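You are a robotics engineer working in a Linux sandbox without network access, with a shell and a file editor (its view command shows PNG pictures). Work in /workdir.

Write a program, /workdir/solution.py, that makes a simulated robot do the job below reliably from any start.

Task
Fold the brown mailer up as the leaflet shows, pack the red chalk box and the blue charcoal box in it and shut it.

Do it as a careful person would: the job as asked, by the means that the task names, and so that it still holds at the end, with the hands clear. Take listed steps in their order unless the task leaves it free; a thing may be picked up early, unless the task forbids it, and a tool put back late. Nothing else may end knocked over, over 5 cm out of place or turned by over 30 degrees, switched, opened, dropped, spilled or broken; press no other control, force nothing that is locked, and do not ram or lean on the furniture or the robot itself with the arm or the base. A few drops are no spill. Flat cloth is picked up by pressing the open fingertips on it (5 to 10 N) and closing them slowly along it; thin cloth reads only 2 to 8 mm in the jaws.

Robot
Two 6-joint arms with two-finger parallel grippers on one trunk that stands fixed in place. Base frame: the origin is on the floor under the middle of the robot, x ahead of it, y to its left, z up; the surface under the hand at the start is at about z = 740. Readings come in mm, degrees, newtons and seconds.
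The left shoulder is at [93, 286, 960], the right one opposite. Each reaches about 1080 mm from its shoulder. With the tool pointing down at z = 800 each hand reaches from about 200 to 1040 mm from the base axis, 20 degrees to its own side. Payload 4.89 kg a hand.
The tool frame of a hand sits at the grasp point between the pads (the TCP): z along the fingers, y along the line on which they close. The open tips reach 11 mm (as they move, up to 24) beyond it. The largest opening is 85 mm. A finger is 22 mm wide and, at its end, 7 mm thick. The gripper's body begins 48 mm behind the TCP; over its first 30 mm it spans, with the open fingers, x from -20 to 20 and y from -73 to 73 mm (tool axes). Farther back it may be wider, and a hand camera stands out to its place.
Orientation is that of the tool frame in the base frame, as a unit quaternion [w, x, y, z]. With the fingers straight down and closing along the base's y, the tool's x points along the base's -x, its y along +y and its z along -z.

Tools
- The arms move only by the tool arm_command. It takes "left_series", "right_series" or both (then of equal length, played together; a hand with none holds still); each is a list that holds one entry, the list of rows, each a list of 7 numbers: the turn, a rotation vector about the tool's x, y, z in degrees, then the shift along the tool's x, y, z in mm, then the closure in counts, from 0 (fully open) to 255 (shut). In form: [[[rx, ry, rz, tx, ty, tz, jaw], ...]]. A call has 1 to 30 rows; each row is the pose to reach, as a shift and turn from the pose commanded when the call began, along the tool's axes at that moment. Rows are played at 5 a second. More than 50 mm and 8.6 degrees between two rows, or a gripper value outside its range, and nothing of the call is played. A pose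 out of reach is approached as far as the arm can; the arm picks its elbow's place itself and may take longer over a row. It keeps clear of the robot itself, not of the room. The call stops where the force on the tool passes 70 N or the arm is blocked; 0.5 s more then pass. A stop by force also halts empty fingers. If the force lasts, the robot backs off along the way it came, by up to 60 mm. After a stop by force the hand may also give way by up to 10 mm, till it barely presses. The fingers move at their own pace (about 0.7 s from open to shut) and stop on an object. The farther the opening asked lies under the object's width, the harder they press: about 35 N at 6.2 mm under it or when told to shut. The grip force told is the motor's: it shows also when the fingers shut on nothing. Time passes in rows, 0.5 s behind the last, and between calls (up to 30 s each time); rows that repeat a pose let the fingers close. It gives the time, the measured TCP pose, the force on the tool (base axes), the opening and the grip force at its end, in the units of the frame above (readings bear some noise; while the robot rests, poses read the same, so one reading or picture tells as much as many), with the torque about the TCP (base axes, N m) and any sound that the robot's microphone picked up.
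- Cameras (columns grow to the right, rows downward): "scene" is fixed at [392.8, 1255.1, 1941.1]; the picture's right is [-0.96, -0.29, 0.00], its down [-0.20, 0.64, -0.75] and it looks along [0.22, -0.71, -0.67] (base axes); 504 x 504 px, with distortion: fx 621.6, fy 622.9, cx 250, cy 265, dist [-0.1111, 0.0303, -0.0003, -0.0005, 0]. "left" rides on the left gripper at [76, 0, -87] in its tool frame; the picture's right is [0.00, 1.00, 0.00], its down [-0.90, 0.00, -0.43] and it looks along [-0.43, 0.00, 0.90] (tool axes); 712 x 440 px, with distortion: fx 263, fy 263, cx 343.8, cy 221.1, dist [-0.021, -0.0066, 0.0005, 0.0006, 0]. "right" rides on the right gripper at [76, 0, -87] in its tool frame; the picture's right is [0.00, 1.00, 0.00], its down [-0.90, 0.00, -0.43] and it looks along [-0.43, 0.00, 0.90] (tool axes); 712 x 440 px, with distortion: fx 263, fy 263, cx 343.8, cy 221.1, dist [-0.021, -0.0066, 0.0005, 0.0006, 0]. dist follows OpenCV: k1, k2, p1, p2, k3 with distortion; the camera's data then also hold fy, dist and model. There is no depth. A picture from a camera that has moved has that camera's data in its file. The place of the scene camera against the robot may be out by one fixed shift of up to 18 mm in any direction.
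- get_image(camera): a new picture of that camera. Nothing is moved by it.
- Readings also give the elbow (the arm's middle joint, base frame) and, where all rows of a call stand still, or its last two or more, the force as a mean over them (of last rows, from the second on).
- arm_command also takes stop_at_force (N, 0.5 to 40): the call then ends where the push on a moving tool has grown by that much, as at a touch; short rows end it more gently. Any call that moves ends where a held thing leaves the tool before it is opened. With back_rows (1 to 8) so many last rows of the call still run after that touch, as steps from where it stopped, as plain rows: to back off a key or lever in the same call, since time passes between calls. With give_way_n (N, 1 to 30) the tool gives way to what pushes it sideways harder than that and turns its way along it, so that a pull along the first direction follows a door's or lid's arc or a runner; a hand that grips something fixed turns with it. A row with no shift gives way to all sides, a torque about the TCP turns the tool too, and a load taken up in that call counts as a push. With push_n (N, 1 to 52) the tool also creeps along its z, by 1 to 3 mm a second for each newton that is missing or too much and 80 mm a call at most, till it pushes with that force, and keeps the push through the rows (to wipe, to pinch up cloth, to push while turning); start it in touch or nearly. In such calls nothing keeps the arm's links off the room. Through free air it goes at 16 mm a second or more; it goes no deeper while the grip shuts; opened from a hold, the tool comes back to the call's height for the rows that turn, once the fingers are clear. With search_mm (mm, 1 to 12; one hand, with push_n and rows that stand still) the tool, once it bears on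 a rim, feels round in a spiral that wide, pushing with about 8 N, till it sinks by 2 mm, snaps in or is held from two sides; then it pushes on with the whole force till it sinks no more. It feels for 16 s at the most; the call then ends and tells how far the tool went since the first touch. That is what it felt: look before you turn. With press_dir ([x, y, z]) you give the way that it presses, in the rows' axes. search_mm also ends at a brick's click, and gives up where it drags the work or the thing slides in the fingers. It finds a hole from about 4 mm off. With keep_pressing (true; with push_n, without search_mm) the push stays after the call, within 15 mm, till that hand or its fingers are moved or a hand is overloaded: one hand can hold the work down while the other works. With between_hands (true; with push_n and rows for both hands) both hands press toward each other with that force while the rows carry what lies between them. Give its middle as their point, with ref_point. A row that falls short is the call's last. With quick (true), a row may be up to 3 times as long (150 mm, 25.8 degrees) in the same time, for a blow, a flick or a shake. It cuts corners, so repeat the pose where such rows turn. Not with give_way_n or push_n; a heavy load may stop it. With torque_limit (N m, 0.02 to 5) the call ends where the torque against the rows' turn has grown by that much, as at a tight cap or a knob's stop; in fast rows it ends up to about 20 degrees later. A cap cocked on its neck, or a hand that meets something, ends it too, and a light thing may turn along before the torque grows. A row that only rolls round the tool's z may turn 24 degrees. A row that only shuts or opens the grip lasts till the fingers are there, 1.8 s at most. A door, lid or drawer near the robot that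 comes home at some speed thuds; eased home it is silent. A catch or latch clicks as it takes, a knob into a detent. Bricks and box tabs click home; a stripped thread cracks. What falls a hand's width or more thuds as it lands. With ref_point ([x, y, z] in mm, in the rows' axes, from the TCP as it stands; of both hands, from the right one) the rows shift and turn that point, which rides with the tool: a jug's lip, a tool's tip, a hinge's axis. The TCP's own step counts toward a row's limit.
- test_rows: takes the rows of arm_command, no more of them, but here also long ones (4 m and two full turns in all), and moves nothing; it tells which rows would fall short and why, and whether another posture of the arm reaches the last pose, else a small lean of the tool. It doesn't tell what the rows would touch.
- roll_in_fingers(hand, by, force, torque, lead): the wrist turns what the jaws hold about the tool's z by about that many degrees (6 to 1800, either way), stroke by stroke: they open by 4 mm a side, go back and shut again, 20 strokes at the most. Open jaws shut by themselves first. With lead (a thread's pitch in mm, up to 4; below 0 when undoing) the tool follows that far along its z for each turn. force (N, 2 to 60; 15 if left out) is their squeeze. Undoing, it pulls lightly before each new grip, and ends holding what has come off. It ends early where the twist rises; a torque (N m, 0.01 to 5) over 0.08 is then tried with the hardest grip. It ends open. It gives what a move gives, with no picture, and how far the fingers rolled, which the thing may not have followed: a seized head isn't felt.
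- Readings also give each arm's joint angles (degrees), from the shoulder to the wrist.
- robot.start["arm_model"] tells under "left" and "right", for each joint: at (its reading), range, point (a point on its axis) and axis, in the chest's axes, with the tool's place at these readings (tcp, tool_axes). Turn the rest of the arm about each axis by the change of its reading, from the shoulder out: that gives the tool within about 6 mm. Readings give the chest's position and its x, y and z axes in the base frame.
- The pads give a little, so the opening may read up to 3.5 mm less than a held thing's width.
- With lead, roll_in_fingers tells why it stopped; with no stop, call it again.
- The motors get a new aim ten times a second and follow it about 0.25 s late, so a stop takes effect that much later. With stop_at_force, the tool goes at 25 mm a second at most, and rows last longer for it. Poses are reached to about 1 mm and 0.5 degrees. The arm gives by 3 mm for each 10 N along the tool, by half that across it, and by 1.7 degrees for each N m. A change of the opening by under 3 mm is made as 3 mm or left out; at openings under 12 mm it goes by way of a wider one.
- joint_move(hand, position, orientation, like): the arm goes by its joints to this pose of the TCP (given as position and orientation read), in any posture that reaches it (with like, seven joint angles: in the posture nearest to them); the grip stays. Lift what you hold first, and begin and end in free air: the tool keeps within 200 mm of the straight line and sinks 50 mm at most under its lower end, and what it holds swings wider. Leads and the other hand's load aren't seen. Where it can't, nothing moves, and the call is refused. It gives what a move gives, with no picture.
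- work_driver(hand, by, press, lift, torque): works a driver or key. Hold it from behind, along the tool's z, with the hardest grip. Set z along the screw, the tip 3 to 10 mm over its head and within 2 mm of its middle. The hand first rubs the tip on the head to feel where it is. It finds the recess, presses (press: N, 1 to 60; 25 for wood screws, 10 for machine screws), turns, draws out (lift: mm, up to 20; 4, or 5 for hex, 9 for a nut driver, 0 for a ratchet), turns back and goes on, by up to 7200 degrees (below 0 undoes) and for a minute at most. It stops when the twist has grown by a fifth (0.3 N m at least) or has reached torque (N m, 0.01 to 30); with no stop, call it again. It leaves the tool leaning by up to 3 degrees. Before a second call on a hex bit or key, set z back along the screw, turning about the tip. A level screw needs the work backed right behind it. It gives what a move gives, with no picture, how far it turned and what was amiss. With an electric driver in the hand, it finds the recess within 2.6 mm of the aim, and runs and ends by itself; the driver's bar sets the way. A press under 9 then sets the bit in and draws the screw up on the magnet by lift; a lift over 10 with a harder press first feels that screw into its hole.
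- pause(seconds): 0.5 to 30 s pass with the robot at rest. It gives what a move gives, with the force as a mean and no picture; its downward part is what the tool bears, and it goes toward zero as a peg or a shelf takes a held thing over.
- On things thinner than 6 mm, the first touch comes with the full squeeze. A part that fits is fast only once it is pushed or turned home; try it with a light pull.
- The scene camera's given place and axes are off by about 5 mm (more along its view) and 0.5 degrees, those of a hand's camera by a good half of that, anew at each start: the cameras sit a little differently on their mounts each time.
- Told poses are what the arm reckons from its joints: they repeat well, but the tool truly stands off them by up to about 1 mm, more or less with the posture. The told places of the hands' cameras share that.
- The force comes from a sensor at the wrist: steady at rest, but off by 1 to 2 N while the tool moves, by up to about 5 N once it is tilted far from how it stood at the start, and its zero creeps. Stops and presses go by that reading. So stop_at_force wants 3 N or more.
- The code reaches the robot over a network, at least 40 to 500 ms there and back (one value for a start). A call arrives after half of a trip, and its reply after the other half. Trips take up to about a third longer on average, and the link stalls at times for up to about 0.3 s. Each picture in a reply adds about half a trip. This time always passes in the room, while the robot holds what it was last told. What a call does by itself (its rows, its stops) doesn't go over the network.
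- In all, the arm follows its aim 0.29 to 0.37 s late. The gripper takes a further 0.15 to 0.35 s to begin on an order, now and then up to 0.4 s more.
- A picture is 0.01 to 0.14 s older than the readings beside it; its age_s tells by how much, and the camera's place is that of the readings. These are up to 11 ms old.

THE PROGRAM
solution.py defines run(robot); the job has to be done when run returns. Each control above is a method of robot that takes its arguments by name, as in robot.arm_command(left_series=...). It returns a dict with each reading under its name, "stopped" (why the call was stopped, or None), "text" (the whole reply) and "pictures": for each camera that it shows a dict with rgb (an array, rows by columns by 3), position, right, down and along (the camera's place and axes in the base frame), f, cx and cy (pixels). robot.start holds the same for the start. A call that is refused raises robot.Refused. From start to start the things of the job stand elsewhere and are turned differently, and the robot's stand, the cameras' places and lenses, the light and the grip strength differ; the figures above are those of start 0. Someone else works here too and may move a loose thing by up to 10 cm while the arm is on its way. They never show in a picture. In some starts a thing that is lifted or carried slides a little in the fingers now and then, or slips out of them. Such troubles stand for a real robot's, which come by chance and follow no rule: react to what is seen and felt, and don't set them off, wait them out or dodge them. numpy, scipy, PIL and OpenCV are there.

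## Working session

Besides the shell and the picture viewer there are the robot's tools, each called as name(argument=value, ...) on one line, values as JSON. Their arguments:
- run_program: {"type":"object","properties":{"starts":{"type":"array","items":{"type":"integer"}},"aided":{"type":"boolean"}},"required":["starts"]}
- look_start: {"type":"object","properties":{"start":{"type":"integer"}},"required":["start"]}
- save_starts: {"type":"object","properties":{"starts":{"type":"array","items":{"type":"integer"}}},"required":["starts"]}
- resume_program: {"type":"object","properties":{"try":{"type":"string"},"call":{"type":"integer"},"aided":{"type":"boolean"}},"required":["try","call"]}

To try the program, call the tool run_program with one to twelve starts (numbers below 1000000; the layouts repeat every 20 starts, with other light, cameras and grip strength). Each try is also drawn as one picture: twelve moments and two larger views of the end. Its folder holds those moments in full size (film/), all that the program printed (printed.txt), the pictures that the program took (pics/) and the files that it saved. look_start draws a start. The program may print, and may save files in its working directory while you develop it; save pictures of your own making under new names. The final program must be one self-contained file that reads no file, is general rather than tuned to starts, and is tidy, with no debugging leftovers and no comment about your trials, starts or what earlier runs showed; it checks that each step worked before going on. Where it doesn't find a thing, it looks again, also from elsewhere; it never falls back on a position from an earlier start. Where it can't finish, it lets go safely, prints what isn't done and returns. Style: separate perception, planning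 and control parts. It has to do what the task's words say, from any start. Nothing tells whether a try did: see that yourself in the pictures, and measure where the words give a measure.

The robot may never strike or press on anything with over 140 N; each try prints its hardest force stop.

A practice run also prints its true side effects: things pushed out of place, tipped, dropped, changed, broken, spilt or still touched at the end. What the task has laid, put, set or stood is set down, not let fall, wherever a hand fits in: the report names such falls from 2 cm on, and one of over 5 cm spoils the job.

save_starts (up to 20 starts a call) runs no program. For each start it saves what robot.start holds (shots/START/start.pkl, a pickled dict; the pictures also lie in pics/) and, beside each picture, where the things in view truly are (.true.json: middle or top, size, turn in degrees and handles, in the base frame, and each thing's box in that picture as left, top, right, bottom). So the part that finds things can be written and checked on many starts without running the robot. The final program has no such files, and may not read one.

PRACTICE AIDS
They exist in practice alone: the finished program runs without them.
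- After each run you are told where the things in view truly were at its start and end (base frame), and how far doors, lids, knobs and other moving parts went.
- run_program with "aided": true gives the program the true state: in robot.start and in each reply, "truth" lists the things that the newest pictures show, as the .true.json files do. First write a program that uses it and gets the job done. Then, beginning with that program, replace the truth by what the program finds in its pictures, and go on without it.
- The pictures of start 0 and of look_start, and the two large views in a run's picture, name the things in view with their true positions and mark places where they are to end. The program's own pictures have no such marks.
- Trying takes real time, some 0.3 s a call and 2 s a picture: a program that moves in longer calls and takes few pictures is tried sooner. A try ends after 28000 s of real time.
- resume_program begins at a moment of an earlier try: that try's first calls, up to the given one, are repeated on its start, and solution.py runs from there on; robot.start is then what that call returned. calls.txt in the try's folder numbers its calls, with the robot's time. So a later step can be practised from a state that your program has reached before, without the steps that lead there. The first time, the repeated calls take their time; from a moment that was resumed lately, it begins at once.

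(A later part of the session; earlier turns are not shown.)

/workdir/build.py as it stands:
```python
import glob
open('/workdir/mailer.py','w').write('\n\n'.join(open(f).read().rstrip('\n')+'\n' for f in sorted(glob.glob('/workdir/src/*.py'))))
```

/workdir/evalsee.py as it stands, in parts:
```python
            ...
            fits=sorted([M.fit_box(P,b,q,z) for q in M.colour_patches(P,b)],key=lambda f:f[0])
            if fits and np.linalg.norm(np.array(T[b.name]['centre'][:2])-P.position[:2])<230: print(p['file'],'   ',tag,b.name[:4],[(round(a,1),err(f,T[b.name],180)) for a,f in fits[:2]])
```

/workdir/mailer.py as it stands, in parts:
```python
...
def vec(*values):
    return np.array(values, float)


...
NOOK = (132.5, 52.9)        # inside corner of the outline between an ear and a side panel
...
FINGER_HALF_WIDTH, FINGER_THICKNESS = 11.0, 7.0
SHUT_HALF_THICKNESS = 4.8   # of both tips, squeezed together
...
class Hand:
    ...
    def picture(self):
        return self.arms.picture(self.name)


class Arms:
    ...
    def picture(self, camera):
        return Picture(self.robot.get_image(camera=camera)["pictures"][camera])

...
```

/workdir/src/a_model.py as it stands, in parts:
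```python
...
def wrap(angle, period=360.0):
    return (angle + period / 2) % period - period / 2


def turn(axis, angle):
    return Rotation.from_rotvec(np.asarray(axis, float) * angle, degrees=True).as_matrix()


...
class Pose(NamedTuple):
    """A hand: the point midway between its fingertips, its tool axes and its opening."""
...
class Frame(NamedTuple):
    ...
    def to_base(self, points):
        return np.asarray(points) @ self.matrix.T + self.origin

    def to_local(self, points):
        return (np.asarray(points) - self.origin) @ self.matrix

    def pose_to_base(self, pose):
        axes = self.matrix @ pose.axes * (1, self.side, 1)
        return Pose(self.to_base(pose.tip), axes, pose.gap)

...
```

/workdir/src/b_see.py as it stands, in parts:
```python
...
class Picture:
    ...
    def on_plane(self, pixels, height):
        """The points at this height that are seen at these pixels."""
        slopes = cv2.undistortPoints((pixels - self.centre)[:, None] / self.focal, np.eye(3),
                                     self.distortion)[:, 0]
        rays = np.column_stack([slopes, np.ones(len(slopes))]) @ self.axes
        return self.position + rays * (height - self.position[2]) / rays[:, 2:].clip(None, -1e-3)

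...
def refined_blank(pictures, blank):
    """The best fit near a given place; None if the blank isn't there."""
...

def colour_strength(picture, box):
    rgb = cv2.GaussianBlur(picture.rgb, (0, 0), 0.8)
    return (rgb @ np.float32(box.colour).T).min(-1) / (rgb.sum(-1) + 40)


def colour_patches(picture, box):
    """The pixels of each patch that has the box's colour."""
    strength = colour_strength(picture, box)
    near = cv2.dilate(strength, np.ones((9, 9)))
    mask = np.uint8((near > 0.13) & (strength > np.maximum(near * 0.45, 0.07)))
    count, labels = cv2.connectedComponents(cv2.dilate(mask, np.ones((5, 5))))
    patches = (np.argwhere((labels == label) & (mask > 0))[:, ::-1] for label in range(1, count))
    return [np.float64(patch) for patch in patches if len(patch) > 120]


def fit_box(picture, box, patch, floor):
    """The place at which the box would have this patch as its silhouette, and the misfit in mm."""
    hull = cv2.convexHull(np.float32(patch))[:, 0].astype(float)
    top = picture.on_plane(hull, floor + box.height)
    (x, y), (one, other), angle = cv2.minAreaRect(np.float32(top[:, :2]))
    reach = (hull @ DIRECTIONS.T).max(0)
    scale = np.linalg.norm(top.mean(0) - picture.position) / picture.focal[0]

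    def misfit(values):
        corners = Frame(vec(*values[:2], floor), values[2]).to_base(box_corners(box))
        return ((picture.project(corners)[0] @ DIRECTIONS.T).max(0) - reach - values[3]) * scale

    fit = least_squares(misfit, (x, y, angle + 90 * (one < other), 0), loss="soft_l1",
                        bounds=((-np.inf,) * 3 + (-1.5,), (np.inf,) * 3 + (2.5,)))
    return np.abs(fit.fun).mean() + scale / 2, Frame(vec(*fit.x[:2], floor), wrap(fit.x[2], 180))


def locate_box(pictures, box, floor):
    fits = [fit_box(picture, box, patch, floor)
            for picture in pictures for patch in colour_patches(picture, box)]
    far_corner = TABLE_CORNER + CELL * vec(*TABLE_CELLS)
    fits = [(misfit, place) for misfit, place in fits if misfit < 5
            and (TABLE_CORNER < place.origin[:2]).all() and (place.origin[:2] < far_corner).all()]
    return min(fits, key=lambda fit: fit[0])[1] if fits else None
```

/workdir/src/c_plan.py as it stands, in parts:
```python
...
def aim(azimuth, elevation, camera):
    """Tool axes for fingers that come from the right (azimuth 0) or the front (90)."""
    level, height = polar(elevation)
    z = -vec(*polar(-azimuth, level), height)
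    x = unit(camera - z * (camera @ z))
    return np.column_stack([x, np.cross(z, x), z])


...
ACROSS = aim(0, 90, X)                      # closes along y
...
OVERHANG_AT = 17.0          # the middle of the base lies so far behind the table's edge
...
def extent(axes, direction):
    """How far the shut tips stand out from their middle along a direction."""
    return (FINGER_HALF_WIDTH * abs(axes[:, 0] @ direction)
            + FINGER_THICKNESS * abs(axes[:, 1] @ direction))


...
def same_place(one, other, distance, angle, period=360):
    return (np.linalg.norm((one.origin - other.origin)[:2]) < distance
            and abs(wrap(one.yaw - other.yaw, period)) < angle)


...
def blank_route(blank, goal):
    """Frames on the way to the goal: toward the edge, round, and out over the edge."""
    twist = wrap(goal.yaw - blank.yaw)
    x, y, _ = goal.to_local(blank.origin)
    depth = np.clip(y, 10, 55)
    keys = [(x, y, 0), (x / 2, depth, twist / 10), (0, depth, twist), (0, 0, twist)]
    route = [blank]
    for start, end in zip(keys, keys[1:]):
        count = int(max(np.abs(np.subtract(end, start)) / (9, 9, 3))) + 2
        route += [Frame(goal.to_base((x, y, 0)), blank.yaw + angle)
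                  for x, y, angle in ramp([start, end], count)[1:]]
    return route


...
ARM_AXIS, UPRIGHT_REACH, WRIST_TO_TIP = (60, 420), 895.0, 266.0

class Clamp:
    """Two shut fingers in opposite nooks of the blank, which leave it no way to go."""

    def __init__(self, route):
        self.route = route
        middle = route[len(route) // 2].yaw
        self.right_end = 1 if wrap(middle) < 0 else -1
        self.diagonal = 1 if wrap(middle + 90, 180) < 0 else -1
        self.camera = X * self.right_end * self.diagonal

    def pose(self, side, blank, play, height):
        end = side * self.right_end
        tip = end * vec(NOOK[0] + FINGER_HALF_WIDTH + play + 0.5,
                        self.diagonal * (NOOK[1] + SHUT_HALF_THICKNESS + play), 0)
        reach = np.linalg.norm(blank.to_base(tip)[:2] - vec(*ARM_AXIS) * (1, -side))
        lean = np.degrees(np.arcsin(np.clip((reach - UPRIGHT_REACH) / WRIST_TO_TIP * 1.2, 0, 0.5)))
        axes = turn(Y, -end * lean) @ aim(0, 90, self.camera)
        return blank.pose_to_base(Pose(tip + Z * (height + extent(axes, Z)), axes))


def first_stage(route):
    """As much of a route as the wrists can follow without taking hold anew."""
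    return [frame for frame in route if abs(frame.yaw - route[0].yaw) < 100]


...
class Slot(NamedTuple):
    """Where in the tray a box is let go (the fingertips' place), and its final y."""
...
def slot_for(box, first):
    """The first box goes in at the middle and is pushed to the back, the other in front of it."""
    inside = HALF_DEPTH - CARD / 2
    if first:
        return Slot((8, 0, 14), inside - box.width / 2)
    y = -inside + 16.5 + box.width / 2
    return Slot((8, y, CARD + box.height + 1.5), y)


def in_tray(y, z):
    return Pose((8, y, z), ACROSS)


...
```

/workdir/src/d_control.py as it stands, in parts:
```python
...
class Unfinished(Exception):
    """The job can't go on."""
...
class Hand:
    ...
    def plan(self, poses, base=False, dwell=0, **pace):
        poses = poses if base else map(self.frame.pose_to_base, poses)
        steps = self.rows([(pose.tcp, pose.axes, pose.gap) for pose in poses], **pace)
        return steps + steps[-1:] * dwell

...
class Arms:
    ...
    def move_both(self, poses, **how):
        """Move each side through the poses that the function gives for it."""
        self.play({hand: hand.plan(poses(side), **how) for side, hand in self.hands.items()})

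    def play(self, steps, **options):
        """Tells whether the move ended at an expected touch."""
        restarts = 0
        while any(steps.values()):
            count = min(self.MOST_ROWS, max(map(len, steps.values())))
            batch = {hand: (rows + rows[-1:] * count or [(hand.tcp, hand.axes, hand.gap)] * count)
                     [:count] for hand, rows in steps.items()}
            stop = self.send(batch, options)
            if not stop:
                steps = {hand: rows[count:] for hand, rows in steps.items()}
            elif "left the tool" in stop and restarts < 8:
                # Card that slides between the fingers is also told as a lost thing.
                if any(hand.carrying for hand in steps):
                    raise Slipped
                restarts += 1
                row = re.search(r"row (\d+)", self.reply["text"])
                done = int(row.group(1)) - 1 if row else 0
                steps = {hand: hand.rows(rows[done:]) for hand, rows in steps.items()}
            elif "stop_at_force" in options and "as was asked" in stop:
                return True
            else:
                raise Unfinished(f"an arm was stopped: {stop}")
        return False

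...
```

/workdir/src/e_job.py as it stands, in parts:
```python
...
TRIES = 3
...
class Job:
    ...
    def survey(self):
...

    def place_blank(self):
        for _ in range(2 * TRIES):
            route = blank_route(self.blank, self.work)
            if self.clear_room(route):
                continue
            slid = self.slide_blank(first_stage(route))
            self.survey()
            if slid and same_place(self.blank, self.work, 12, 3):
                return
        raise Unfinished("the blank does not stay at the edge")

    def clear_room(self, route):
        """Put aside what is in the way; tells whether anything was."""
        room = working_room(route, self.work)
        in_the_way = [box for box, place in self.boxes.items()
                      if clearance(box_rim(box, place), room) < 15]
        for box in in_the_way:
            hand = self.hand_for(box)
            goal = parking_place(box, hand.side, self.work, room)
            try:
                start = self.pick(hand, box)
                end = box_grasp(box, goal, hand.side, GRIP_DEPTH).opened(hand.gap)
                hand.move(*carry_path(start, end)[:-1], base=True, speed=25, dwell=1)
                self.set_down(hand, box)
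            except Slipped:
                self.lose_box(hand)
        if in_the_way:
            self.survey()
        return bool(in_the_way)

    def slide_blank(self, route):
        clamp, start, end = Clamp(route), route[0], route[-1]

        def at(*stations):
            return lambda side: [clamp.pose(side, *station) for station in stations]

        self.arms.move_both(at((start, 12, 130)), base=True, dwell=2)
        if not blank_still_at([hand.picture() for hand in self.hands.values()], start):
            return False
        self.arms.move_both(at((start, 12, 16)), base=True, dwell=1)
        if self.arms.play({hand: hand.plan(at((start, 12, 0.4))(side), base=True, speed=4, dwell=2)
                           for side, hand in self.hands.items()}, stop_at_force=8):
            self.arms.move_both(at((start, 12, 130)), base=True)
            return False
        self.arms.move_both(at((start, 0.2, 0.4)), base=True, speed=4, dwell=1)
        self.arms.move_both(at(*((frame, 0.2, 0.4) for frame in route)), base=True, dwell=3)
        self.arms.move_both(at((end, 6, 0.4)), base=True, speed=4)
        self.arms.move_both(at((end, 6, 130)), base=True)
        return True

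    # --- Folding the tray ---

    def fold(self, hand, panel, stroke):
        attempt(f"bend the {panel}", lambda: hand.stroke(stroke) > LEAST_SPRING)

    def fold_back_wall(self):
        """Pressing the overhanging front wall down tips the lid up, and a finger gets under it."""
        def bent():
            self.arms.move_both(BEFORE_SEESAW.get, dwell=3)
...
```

View /workdir/tmp/m.png

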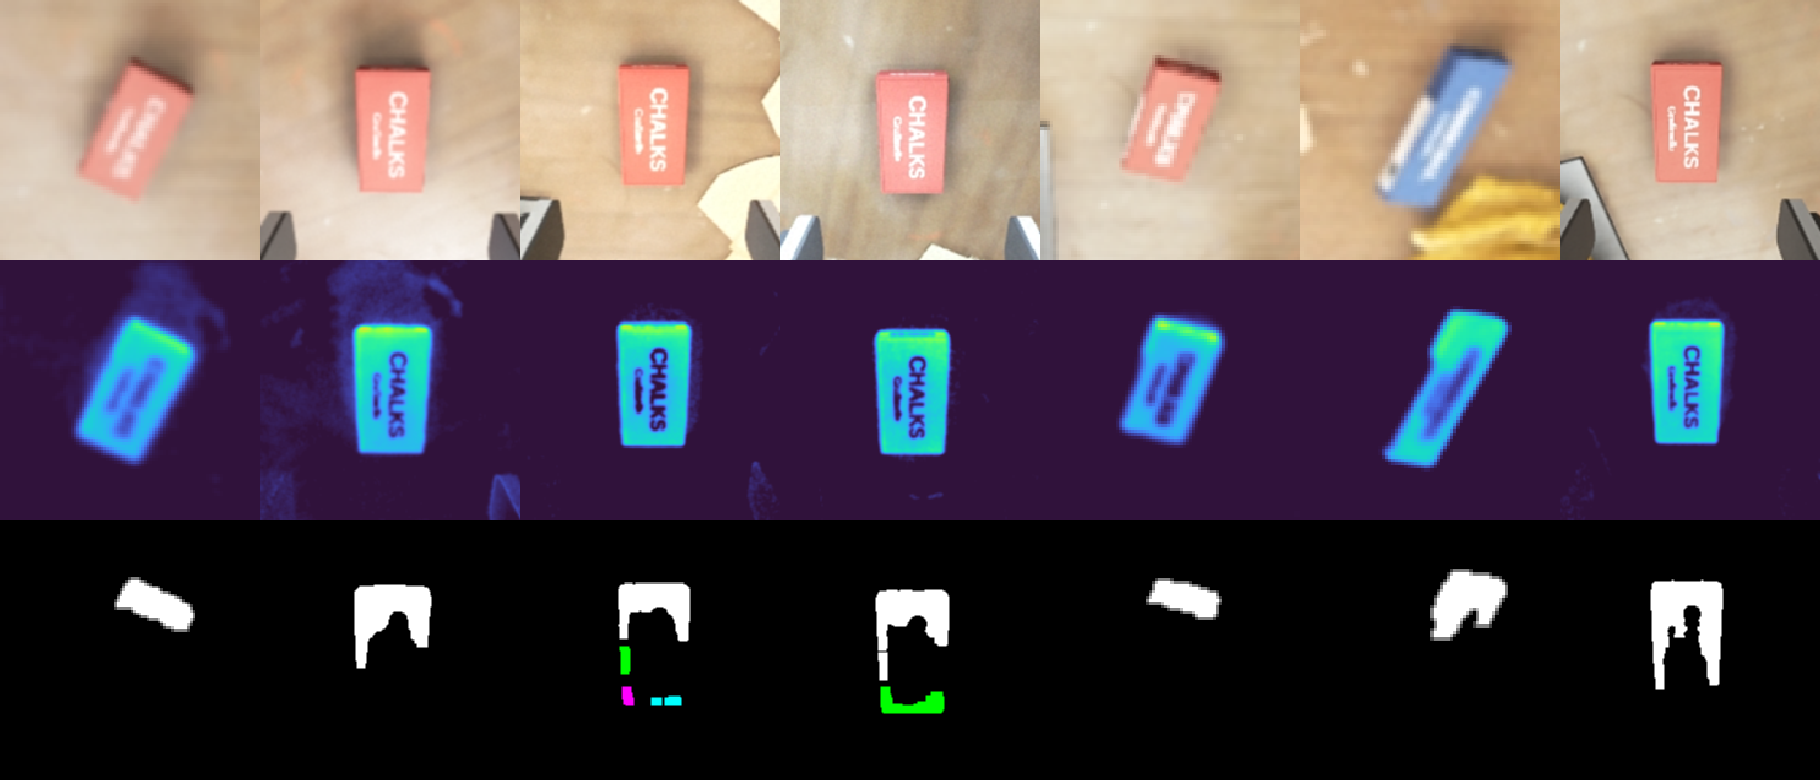

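```bash
cd /workdir && python - <<'E'
p='/workdir/src/b_see.py'; s=open(p).read()
i=s.index('def colour_patches'); j=s.index('def fit_box')
s=s[:i]+'''def colour_patches(picture, box):
    """The pixels of each patch that has the box's colour, which glare may wash out."""
    strength = colour_strength(picture, box)
    half_nearby = 0.4 * cv2.dilate(strength, np.ones((5, 5)))
    for least in (0.025, 0.045, 0.08, 0.14):
        mask = np.uint8(strength > np.maximum(half_nearby, least))
        count, labels, stats, _ = cv2.connectedComponentsWithStats(mask)
        for label in np.flatnonzero(stats[1:, cv2.CC_STAT_AREA] > 150) + 1:
            patch = labels == label
            if np.percentile(strength[patch], 80) > max(1.5 * least, 0.06):
                yield np.argwhere(patch)[:, ::-1]


'''+s[j:]
s=s.replace('''    top = picture.on_plane(hull, floor + box.height)
    (x, y), (one, other), angle = cv2.minAreaRect(np.float32(top[:, :2]))
''','''    top = picture.on_plane(hull, floor + box.height)
    (x, y), (one, other), angle = cv2.minAreaRect(np.float32(top[:, :2]))
    if not (0.6 < max(one, other) / box.length < 1.6 and within_reach(x, y)):
        return np.inf, None
''')
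i=s.index('    far_corner'); 
s=s[:i]+'''    misfit, place = min(fits, key=lambda fit: fit[0], default=(np.inf, None))
    return place if misfit < 4.5 else None
'''
s=s.replace('''def colour_strength''','''def within_reach(x, y):
    return 540 < x < 1000 and abs(y) < 650


def colour_strength''').replace("count, labels, stats","_, labels, stats")
open(p,'w').write(s)
p='/workdir/evalsee.py'; s=open(p).read()
s=s.replace("(round(a,1),err","(round(float(a),1),err")
open(p,'w').write(s)
E
python build.py && python evalsee.py '030*' | grep -v hover
```

```text
030_start0/pics/002_right.png blank [ 1.9  2.5 -0. ] 0.62 blue [ 0.7 -0.9  0.5] red  [ 0.7  2.3 -0.9] 1.3
030_start0/pics/025_left.png     pick blue [(1.0, array([-1.1,  0.6,  0.2])), (1.0, array([-1.1,  0.6,  0.2]))]
030_start0/pics/037_right.png     pick red  [(0.9, array([-0.2,  0.2, -0.6])), (1.0, array([ 0.4,  0.1, -0.8]))]
030_start0/pics/048_right.png blank [ 1.6  2.5 -0. ] 0.62 blue [ 1.3 -1.  -0. ] red  [-0.7  0.8 -1. ] 1.2
030_start0/pics/064_right.png blank [0.9 3.3 0.1] 0.74 blue [ 1.3 -1.5  0. ] red  [-1.2  0.9 -0.6] 1.2
030_start1/pics/002_right.png blank [-1.4  2.  -0.3] 0.75 blue [-1.6  1.  -0.6] red  [-1.2  1.6  0. ] 1.2
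030_start1/pics/026_right.png     pick red  [(0.6, array([-2. ,  1.3, -0.2])), (0.7, array([-2. ,  1.4, -0.3]))]
030_start1/pics/038_right.png blank [-1.1  2.  -0.3] 0.76 blue [-0.6  1.6 -0.9] red  [-1.5  0.3  0.1] 1.3
030_start1/pics/056_right.png blank [-1.   3.1 -0.5] 0.77 blue [-1.1  1.9 -0.4] red  [-1.1  0.3  0.1] 1.3
030_start3/pics/002_right.png blank [-2.9 -1.8  0.2] 0.72 blue [-4.8 -3.   0.8] red  [-3.7  2.7  0.1] 1.2
030_start3/pics/025_right.png     pick red  [(0.8, array([-3. ,  1.9, -0.1])), (0.9, array([-2.6,  1.9, -0.3]))]
030_start3/pics/036_right.png blank [-2.7 -1.1  0.2] 0.71 blue [-4.6 -2.9 -0.1] red  [-3.2  3.5  0.4] 1.1
030_start3/pics/052_right.png blank [-2.9 -2.1  0.3] 0.73 blue [-4.4 -2.7 -0.2] red  [-2.2  2.6  0.1] 1.0
030_start4/pics/002_right.png blank [ 3.1 -0.2 -0.5] 0.72 blue [ 4.  -2.5  0.7] red  [2.4 1.  0.4] 1.1
030_start4/pics/025_right.png     pick red  [(0.7, array([-1.2,  1.8,  0.5])), (0.8, array([-1.3,  1.9,  0.7]))]
030_start4/pics/037_right.png blank [ 3.3 -0.7 -0.5] 0.75 blue [ 3.8 -2.3  0.3] red  [3.2 0.2 0.4] 1.2
030_start4/pics/052_right.png blank [ 2.7 -0.2  0.3] 0.76 blue [ 3.4 -3.  -0.1] red  [ 3.7 -0.   0.6] 1.2
030_start4/pics/068_right.png blank [ 2.6 -0.5  0.2] 0.76 blue [ 3.9 -2.2  0.3] red  [ 3.5 -0.4  0.7] 1.1
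030_start4/pics/083_right.png blank [ 3.2 -0.6 -0.3] 0.77 blue [ 3.8 -3.  -0.3] red  [2.7 0.4 0.4] 1.1
030_start5/pics/002_right.png blank [-0.  -1.8  0.2] 0.85 blue [ 1.9  0.5 -0.6] red  [-2.3 -3.3  0.4] 1.0
030_start5/pics/025_right.png     pick red  [(0.7, array([ 1.4, -2.7, -0.5])), (0.7, array([ 1.4, -2.6, -0.3]))]
030_start5/pics/037_right.png blank [-0.1 -2.1  0.2] 0.87 blue [ 1.2  0.4 -0.5] red  [-1.2 -3.3 -0.1] 1.0
030_start5/pics/053_right.png blank [-0.8 -2.4 -0.5] 0.86 blue [ 1.6  1.4 -0.5] red  [-1.7 -3.5 -0.3] 1.3
030_start6/pics/002_right.png blank [-4.8 -0.8  0.4] 0.58 blue [-0.9  4.7  2.3] red  [0.  1.6 0.2] 1.2
030_start6/pics/025_right.png     pick red  [(0.8, array([-5.7, -1.6, -0.2])), (0.9, array([-5.3, -1.7, -0.4]))]
030_start6/pics/037_right.png blank [-5.1 -1.   0.4] 0.61 blue [-2.   4.8  2.8] red  [-6.1 -0.9  0.2] 1.3
030_start6/pics/053_right.png blank [-3.9 -1.4  0.2] 0.7 blue [-2.   4.7  2.6] red  [-6.1 -0.8 -0. ] 1.2
```

```bash
cd /workdir && python - <<'E'
p='/workdir/src/c_plan.py'; s=open(p).read()
i=s.index('class Clamp'); j=s.index('def first_stage')
s=s[:i]+'''class Clamp:
    """Two shut fingers in opposite nooks of the blank, which leave it no way to go."""

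    def __init__(self, route, work):
        self.work = work
        middle = route[len(route) // 2].yaw
        self.right_end = 1 if wrap(middle) < 0 else -1
        self.diagonal = 1 if wrap(middle + 90, 180) < 0 else -1
        self.camera = X * self.right_end * self.diagonal

    def pose(self, side, blank, play=0.0, lift=0.0):
        """The tips brush the table, except where they cross its edge; they lean to reach far."""
        end = side * self.right_end
        tip = end * vec(NOOK[0] + FINGER_HALF_WIDTH + play + 0.5,
                        self.diagonal * (NOOK[1] + SHUT_HALF_THICKNESS + play), 0)
        spot = blank.to_base(tip)
        height = np.interp(abs(self.work.to_local(spot)[1] + OVERHANG_AT), (16, 26), (0.6, -0.8))
        reach = np.linalg.norm(spot[:2] - vec(*ARM_AXIS) * (1, -side))
        lean = np.degrees(np.arcsin(np.clip((reach - UPRIGHT_REACH) / WRIST_TO_TIP * 1.2, 0, 0.5)))
        axes = turn(Y, -end * lean) @ aim(0, 90, self.camera)
        return blank.pose_to_base(Pose(tip + Z * (height + lift + extent(axes, Z)), axes))


'''+s[j:]
s=s.replace("/ (9, 9, 3))) + 2","/ (7, 7, 2.5))) + 2")
s=s.replace("Slot((8, 0, 14)","Slot((4, 0, 14)").replace("Slot((8, y,","Slot((4, y,").replace("Pose((8, y, z), ACROSS)","Pose((4, y, z), ACROSS)")
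open(p,'w').write(s)
p='/workdir/src/e_job.py'; s=open(p).read()
i=s.index('    def place_blank'); j=s.index('    def clear_room')
s=s[:i]+'''    def place_blank(self):
        for doubt in range(2 * TRIES):
            route = blank_route(self.blank._replace(origin=vec(*self.blank.origin[:2], self.table)),
                                self.work)
            if self.clear_room(route):
                continue
            if self.slide_blank(first_stage(route)) and self.blank_is_at(self.work, 6 + doubt):
                return
            self.survey()
        raise Unfinished("the blank does not stay at the edge")

    def blank_is_at(self, place, tolerance):
        seen = refined_blank([hand.picture() for hand in self.hands.values()], place)
        return bool(seen) and same_place(seen, place, tolerance, 3)

'''+s[j:]
i=s.index('    def slide_blank'); j=s.index('    # --- Folding the tray')
s=s[:i]+'''    def slide_blank(self, route):
        clamp, start, end = Clamp(route, self.work), route[0], route[-1]

        def at(frames, play=0.0, lift=0.0):
            return lambda side: [clamp.pose(side, frame, play, lift) for frame in frames]

        self.arms.move_both(at([start], 12, 130), base=True, dwell=2)
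        if not self.blank_is_at(start, 9):
            return False
        self.arms.move_both(at([start], 12, 20), base=True, dwell=1)
        landed_on_something = self.arms.feel_both(at([start], 12, 1.5), 5, base=True)
        if landed_on_something:
            self.arms.move_both(at([start], 12, 130), base=True)
            return False
        self.arms.move_both(lambda side: at([start], 12)(side) + at([start])(side), base=True,
                            speed=4, dwell=1)
        self.arms.move_both(at(route), base=True, dwell=3)
        self.arms.move_both(at([end], 6, 1), base=True, speed=3)
        self.arms.move_both(at([end], 6, 130), base=True, dwell=2)
        return True

'''+s[j:]
open(p,'w').write(s)
p='/workdir/src/d_control.py'; s=open(p).read()
s=s.replace('''    def play(self, steps''','''    def feel_both(self, poses, force, base=False):
        return self.play({hand: hand.plan(poses(side), base, speed=4)
                          for side, hand in self.hands.items()}, stop_at_force=force)

    def play(self, steps''')
open(p,'w').write(s)
E
cat > t.py <<'E'
import dev
def run(robot): dev.run(robot,stub=('lid',))
E
python build.py
```

```text
(no output)
```

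run_program(starts=[4,7], aided=true)

```text
start 4: the program ran to its end; ended at 584 s after 233 calls; force stops 0; side effects: order mailer left side is still touched; order mailer left roll is still touched; picture: runs/031_start4/film.png
truly, at the start (base frame, mm): brown mailer middle [742.0, 54.0, 741.0], turned -103.0 degrees; red chalk box middle [777.0, -254.0, 748.0], turned 103.0 degrees; brown mailer inside top [746.0, 53.0, 743.0], turned -103.0 degrees; blue charcoal box middle [825.0, 327.0, 748.0], turned -97.0 degrees; brown mailer left front ear middle [690.0, 177.0, 741.0], turned to -0.0 degrees (shut 90.0, open 0.0); brown mailer left inner wall middle [784.0, 231.0, 741.0], turned to -0.0 degrees (shut 90.0, open 0.0); brown mailer left wall top middle [776.0, 200.0, 741.0], turned to -0.0 degrees (shut 90.0, open 0.0); brown mailer left outer wall middle [769.0, 168.0, 741.0], turned to -0.0 degrees (shut 90.0, open 0.0); brown mailer front wall middle [664.0, 73.0, 741.0], turned to 0.0 degrees (shut 90.0, open 0.0); brown mailer left back ear middle [844.0, 140.0, 741.0], turned to 0.0 degrees (shut 90.0, open 0.0)
truly, at the end (base frame, mm): brown mailer middle [728.0, 1.0, 741.0], turned -90.0 degrees; red chalk box middle [716.0, -6.0, 751.0], turned 90.0 degrees; brown mailer inside top [732.0, 1.0, 743.0], turned -90.0 degrees; blue charcoal box middle [760.0, 6.0, 751.0], turned -90.0 degrees; brown mailer left wall top middle [728.0, 86.0, 799.0], turned to 91.9 degrees (shut 90.0, open 0.0); brown mailer left outer wall middle [728.0, 89.0, 771.0], turned to 89.8 degrees (shut 90.0, open 0.0); brown mailer left inner wall middle [728.0, 82.0, 771.0], turned to 87.4 degrees (shut 90.0, open 0.0); brown mailer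 tuck flap middle [819.0, 1.0, 899.0], turned to 80.2 degrees (shut 90.0, open 0.0); brown mailer left lid wing middle [791.0, 77.0, 853.0], turned to 90.8 degrees (shut 90.0, open 0.0); brown mailer right lid wing middle [791.0, -76.0, 853.0], turned to 92.0 degrees (shut 90.0, open 0.0); brown mailer lid middle [808.0, 1.0, 840.0], turned to -35.3 degrees (shut 90.0, open 0.0); brown mailer back wall middle [780.0, 1.0, 771.0], turned to 90.1 degrees (shut 90.0, open 0.0); brown mailer front wall middle [676.0, 1.0, 770.0], turned to 89.4 degrees (shut 90.0, open 0.0); brown mailer right wall top middle [728.0, -85.0, 800.0], turned to 88.3 degrees (shut 90.0, open 0.0); brown mailer right inner wall middle [728.0, -81.0, 772.0], turned to 91.0 degrees (shut 90.0, open 0.0); brown mailer right outer wall middle [728.0, -88.0, 771.0], turned to 89.5 degrees (shut 90.0, open 0.0)
truly, parts that move: brown mailer left front ear turns from 90 (shut) to 0 (open) degrees: -0 at the start, -27 to 147.4 on the way, 89.5 at the end; brown mailer left inner wall turns from 90 (shut) to 0 (open) degrees: -0 at the start, -0 to 109.6 on the way, 87.4 at the end; brown mailer left wall top turns from 90 (shut) to 0 (open) degrees: -0 at the start, -0 to 99.3 on the way, 91.9 at the end; brown mailer left outer wall turns from 90 (shut) to 0 (open) degrees: -0 at the start, -0 to 90.4 on the way, 89.8 at the end; brown mailer front wall turns from 90 (shut) to 0 (open) degrees: 0 at the start, -0.4 to 146.2 on the way, 89.4 at the end; brown mailer left back ear turns from 90 (shut) to 0 (open) degrees: 0 at the start, -21.6 to 148.8 on the way, 89.5 at the end; brown mailer right inner wall turns from 90 (shut) to 0 (open) degrees: -0 at the start, -0 to 112.2 on the way, 91 at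 the end; brown mailer right wall top turns from 90 (shut) to 0 (open) degrees: -0 at the start, -0 to 91.6 on the way, 88.3 at the end
STOPPED at 12 shut the lid call 233 a pose is out of reach
calls 233 B=90 F=89 M=(-1,4,1,0,0) blue=(-6,36,11,0,0) lbe=90 lfe=90 lid=-35 lin=87 lout=90 ltop=92 lwing=91 rbe=89 red=(6,-8,11,-180,0) rfe=89 rin=91 rout=90 rtop=88 rwing=92 tuck=80

start 7: the program ran to its end; ended at 295 s after 125 calls; force stops 0; side effects: order mailer right front ear is still touched; picture: runs/031_start7/film.png
truly, at the start (base frame, mm): brown mailer middle [748.0, 146.0, 741.0], turned -116.0 degrees; red chalk box middle [721.0, -143.0, 748.0], turned 86.0 degrees; brown mailer inside top [752.0, 144.0, 743.0], turned -116.0 degrees; blue charcoal box middle [767.0, 448.0, 748.0], turned 150.0 degrees; brown mailer right inner wall middle [668.0, -17.0, 741.0], turned to -0.0 degrees (shut 90.0, open 0.0); brown mailer right wall top middle [682.0, 11.0, 741.0], turned to -0.0 degrees (shut 90.0, open 0.0); brown mailer right outer wall middle [696.0, 40.0, 741.0], turned to -0.0 degrees (shut 90.0, open 0.0); brown mailer right front ear middle [630.0, 84.0, 741.0], turned to -0.0 degrees (shut 90.0, open 0.0); brown mailer left front ear middle [725.0, 277.0, 741.0], turned to -0.0 degrees (shut 90.0, open 0.0); brown mailer front wall middle [676.0, 181.0, 741.0], turned to 0.0 degrees (shut 90.0, open 0.0); brown mailer right back ear middle [772.0, 15.0, 741.0], turned to 0.0 degrees (shut 90.0, open 0.0)
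truly, at the end (base frame, mm): brown mailer middle [621.0, -26.0, 742.0], turned -85.0 degrees; red chalk box middle [702.0, -371.0, 748.0], turned 0.0 degrees; brown mailer inside top [625.0, -25.0, 743.0], turned -85.0 degrees; blue charcoal box middle [767.0, 448.0, 748.0], turned 150.0 degrees; brown mailer right front ear middle [601.0, -115.0, 768.0], turned to 83.1 degrees (shut 90.0, open 0.0); brown mailer right back ear middle [666.0, -110.0, 774.0], turned to 81.4 degrees (shut 90.0, open 0.0); brown mailer right outer wall middle [632.0, -143.0, 741.0], turned to 0.1 degrees (shut 90.0, open 0.0); brown mailer right wall top middle [635.0, -175.0, 742.0], turned to 0.3 degrees (shut 90.0, open 0.0); brown mailer right lid wing middle [702.0, -117.0, 848.0], turned to 13.5 degrees (shut 90.0, open 0.0); brown mailer front wall middle [571.0, -30.0, 770.0], turned to 92.7 degrees (shut 90.0, open 0.0); brown mailer right inner wall middle [637.0, -206.0, 742.0], turned to -0.0 degrees (shut 90.0, open 0.0); brown mailer back wall middle [680.0, -21.0, 770.0], turned to 75.8 degrees (shut 90.0, open 0.0); brown mailer lid middle [698.0, -19.0, 846.0], turned to 0.8 degrees (shut 90.0, open 0.0); brown mailer tuck flap middle [716.0, -18.0, 920.0], turned to 0.0 degrees (shut 90.0, open 0.0); brown mailer left front ear middle [586.0, 57.0, 768.0], turned to 87.9 degrees (shut 90.0, open 0.0); brown mailer left back ear middle [650.0, 64.0, 774.0], turned to 85.5 degrees (shut 90.0, open 0.0)
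truly, parts that move: brown mailer right inner wall turns from 90 (shut) to 0 (open) degrees: -0 at the start, -0 to 0.1 on the way, -0 at the end; brown mailer right wall top turns from 90 (shut) to 0 (open) degrees: -0 at the start, -0.1 to 0.3 on the way, 0.3 at the end; brown mailer right outer wall turns from 90 (shut) to 0 (open) degrees: -0 at the start, -0 to 1.6 on the way, 0.1 at the end; brown mailer right front ear turns from 90 (shut) to 0 (open) degrees: -0 at the start, -27 to 148.1 on the way, 83.1 at the end; brown mailer left front ear turns from 90 (shut) to 0 (open) degrees: -0 at the start, -27 to 143.6 on the way, 87.9 at the end; brown mailer front wall turns from 90 (shut) to 0 (open) degrees: 0 at the start, -0.3 to 146.1 on the way, 92.7 at the end; brown mailer right back ear turns from 90 (shut) to 0 (open) degrees: 0 at the start, -18.7 to 143.1 on the way, 81.4 at the end; brown mailer left outer wall turns from 90 (shut) to 0 (open) degrees: -0 at the start, -0.1 to 88.5 on the way, 47.7 at the end
STOPPED at 6 fold the side walls up call 125 the left hand found nothing to hold down
calls 125 B=76 F=93 M=(26,9,2,5,0) blue=(-448,155,8,-120,0) lbe=86 lfe=88 lid=1 lin=1 lout=48 ltop=46 lwing=1 rbe=81 red=(371,90,8,90,0) rfe=83 rwing=14
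```

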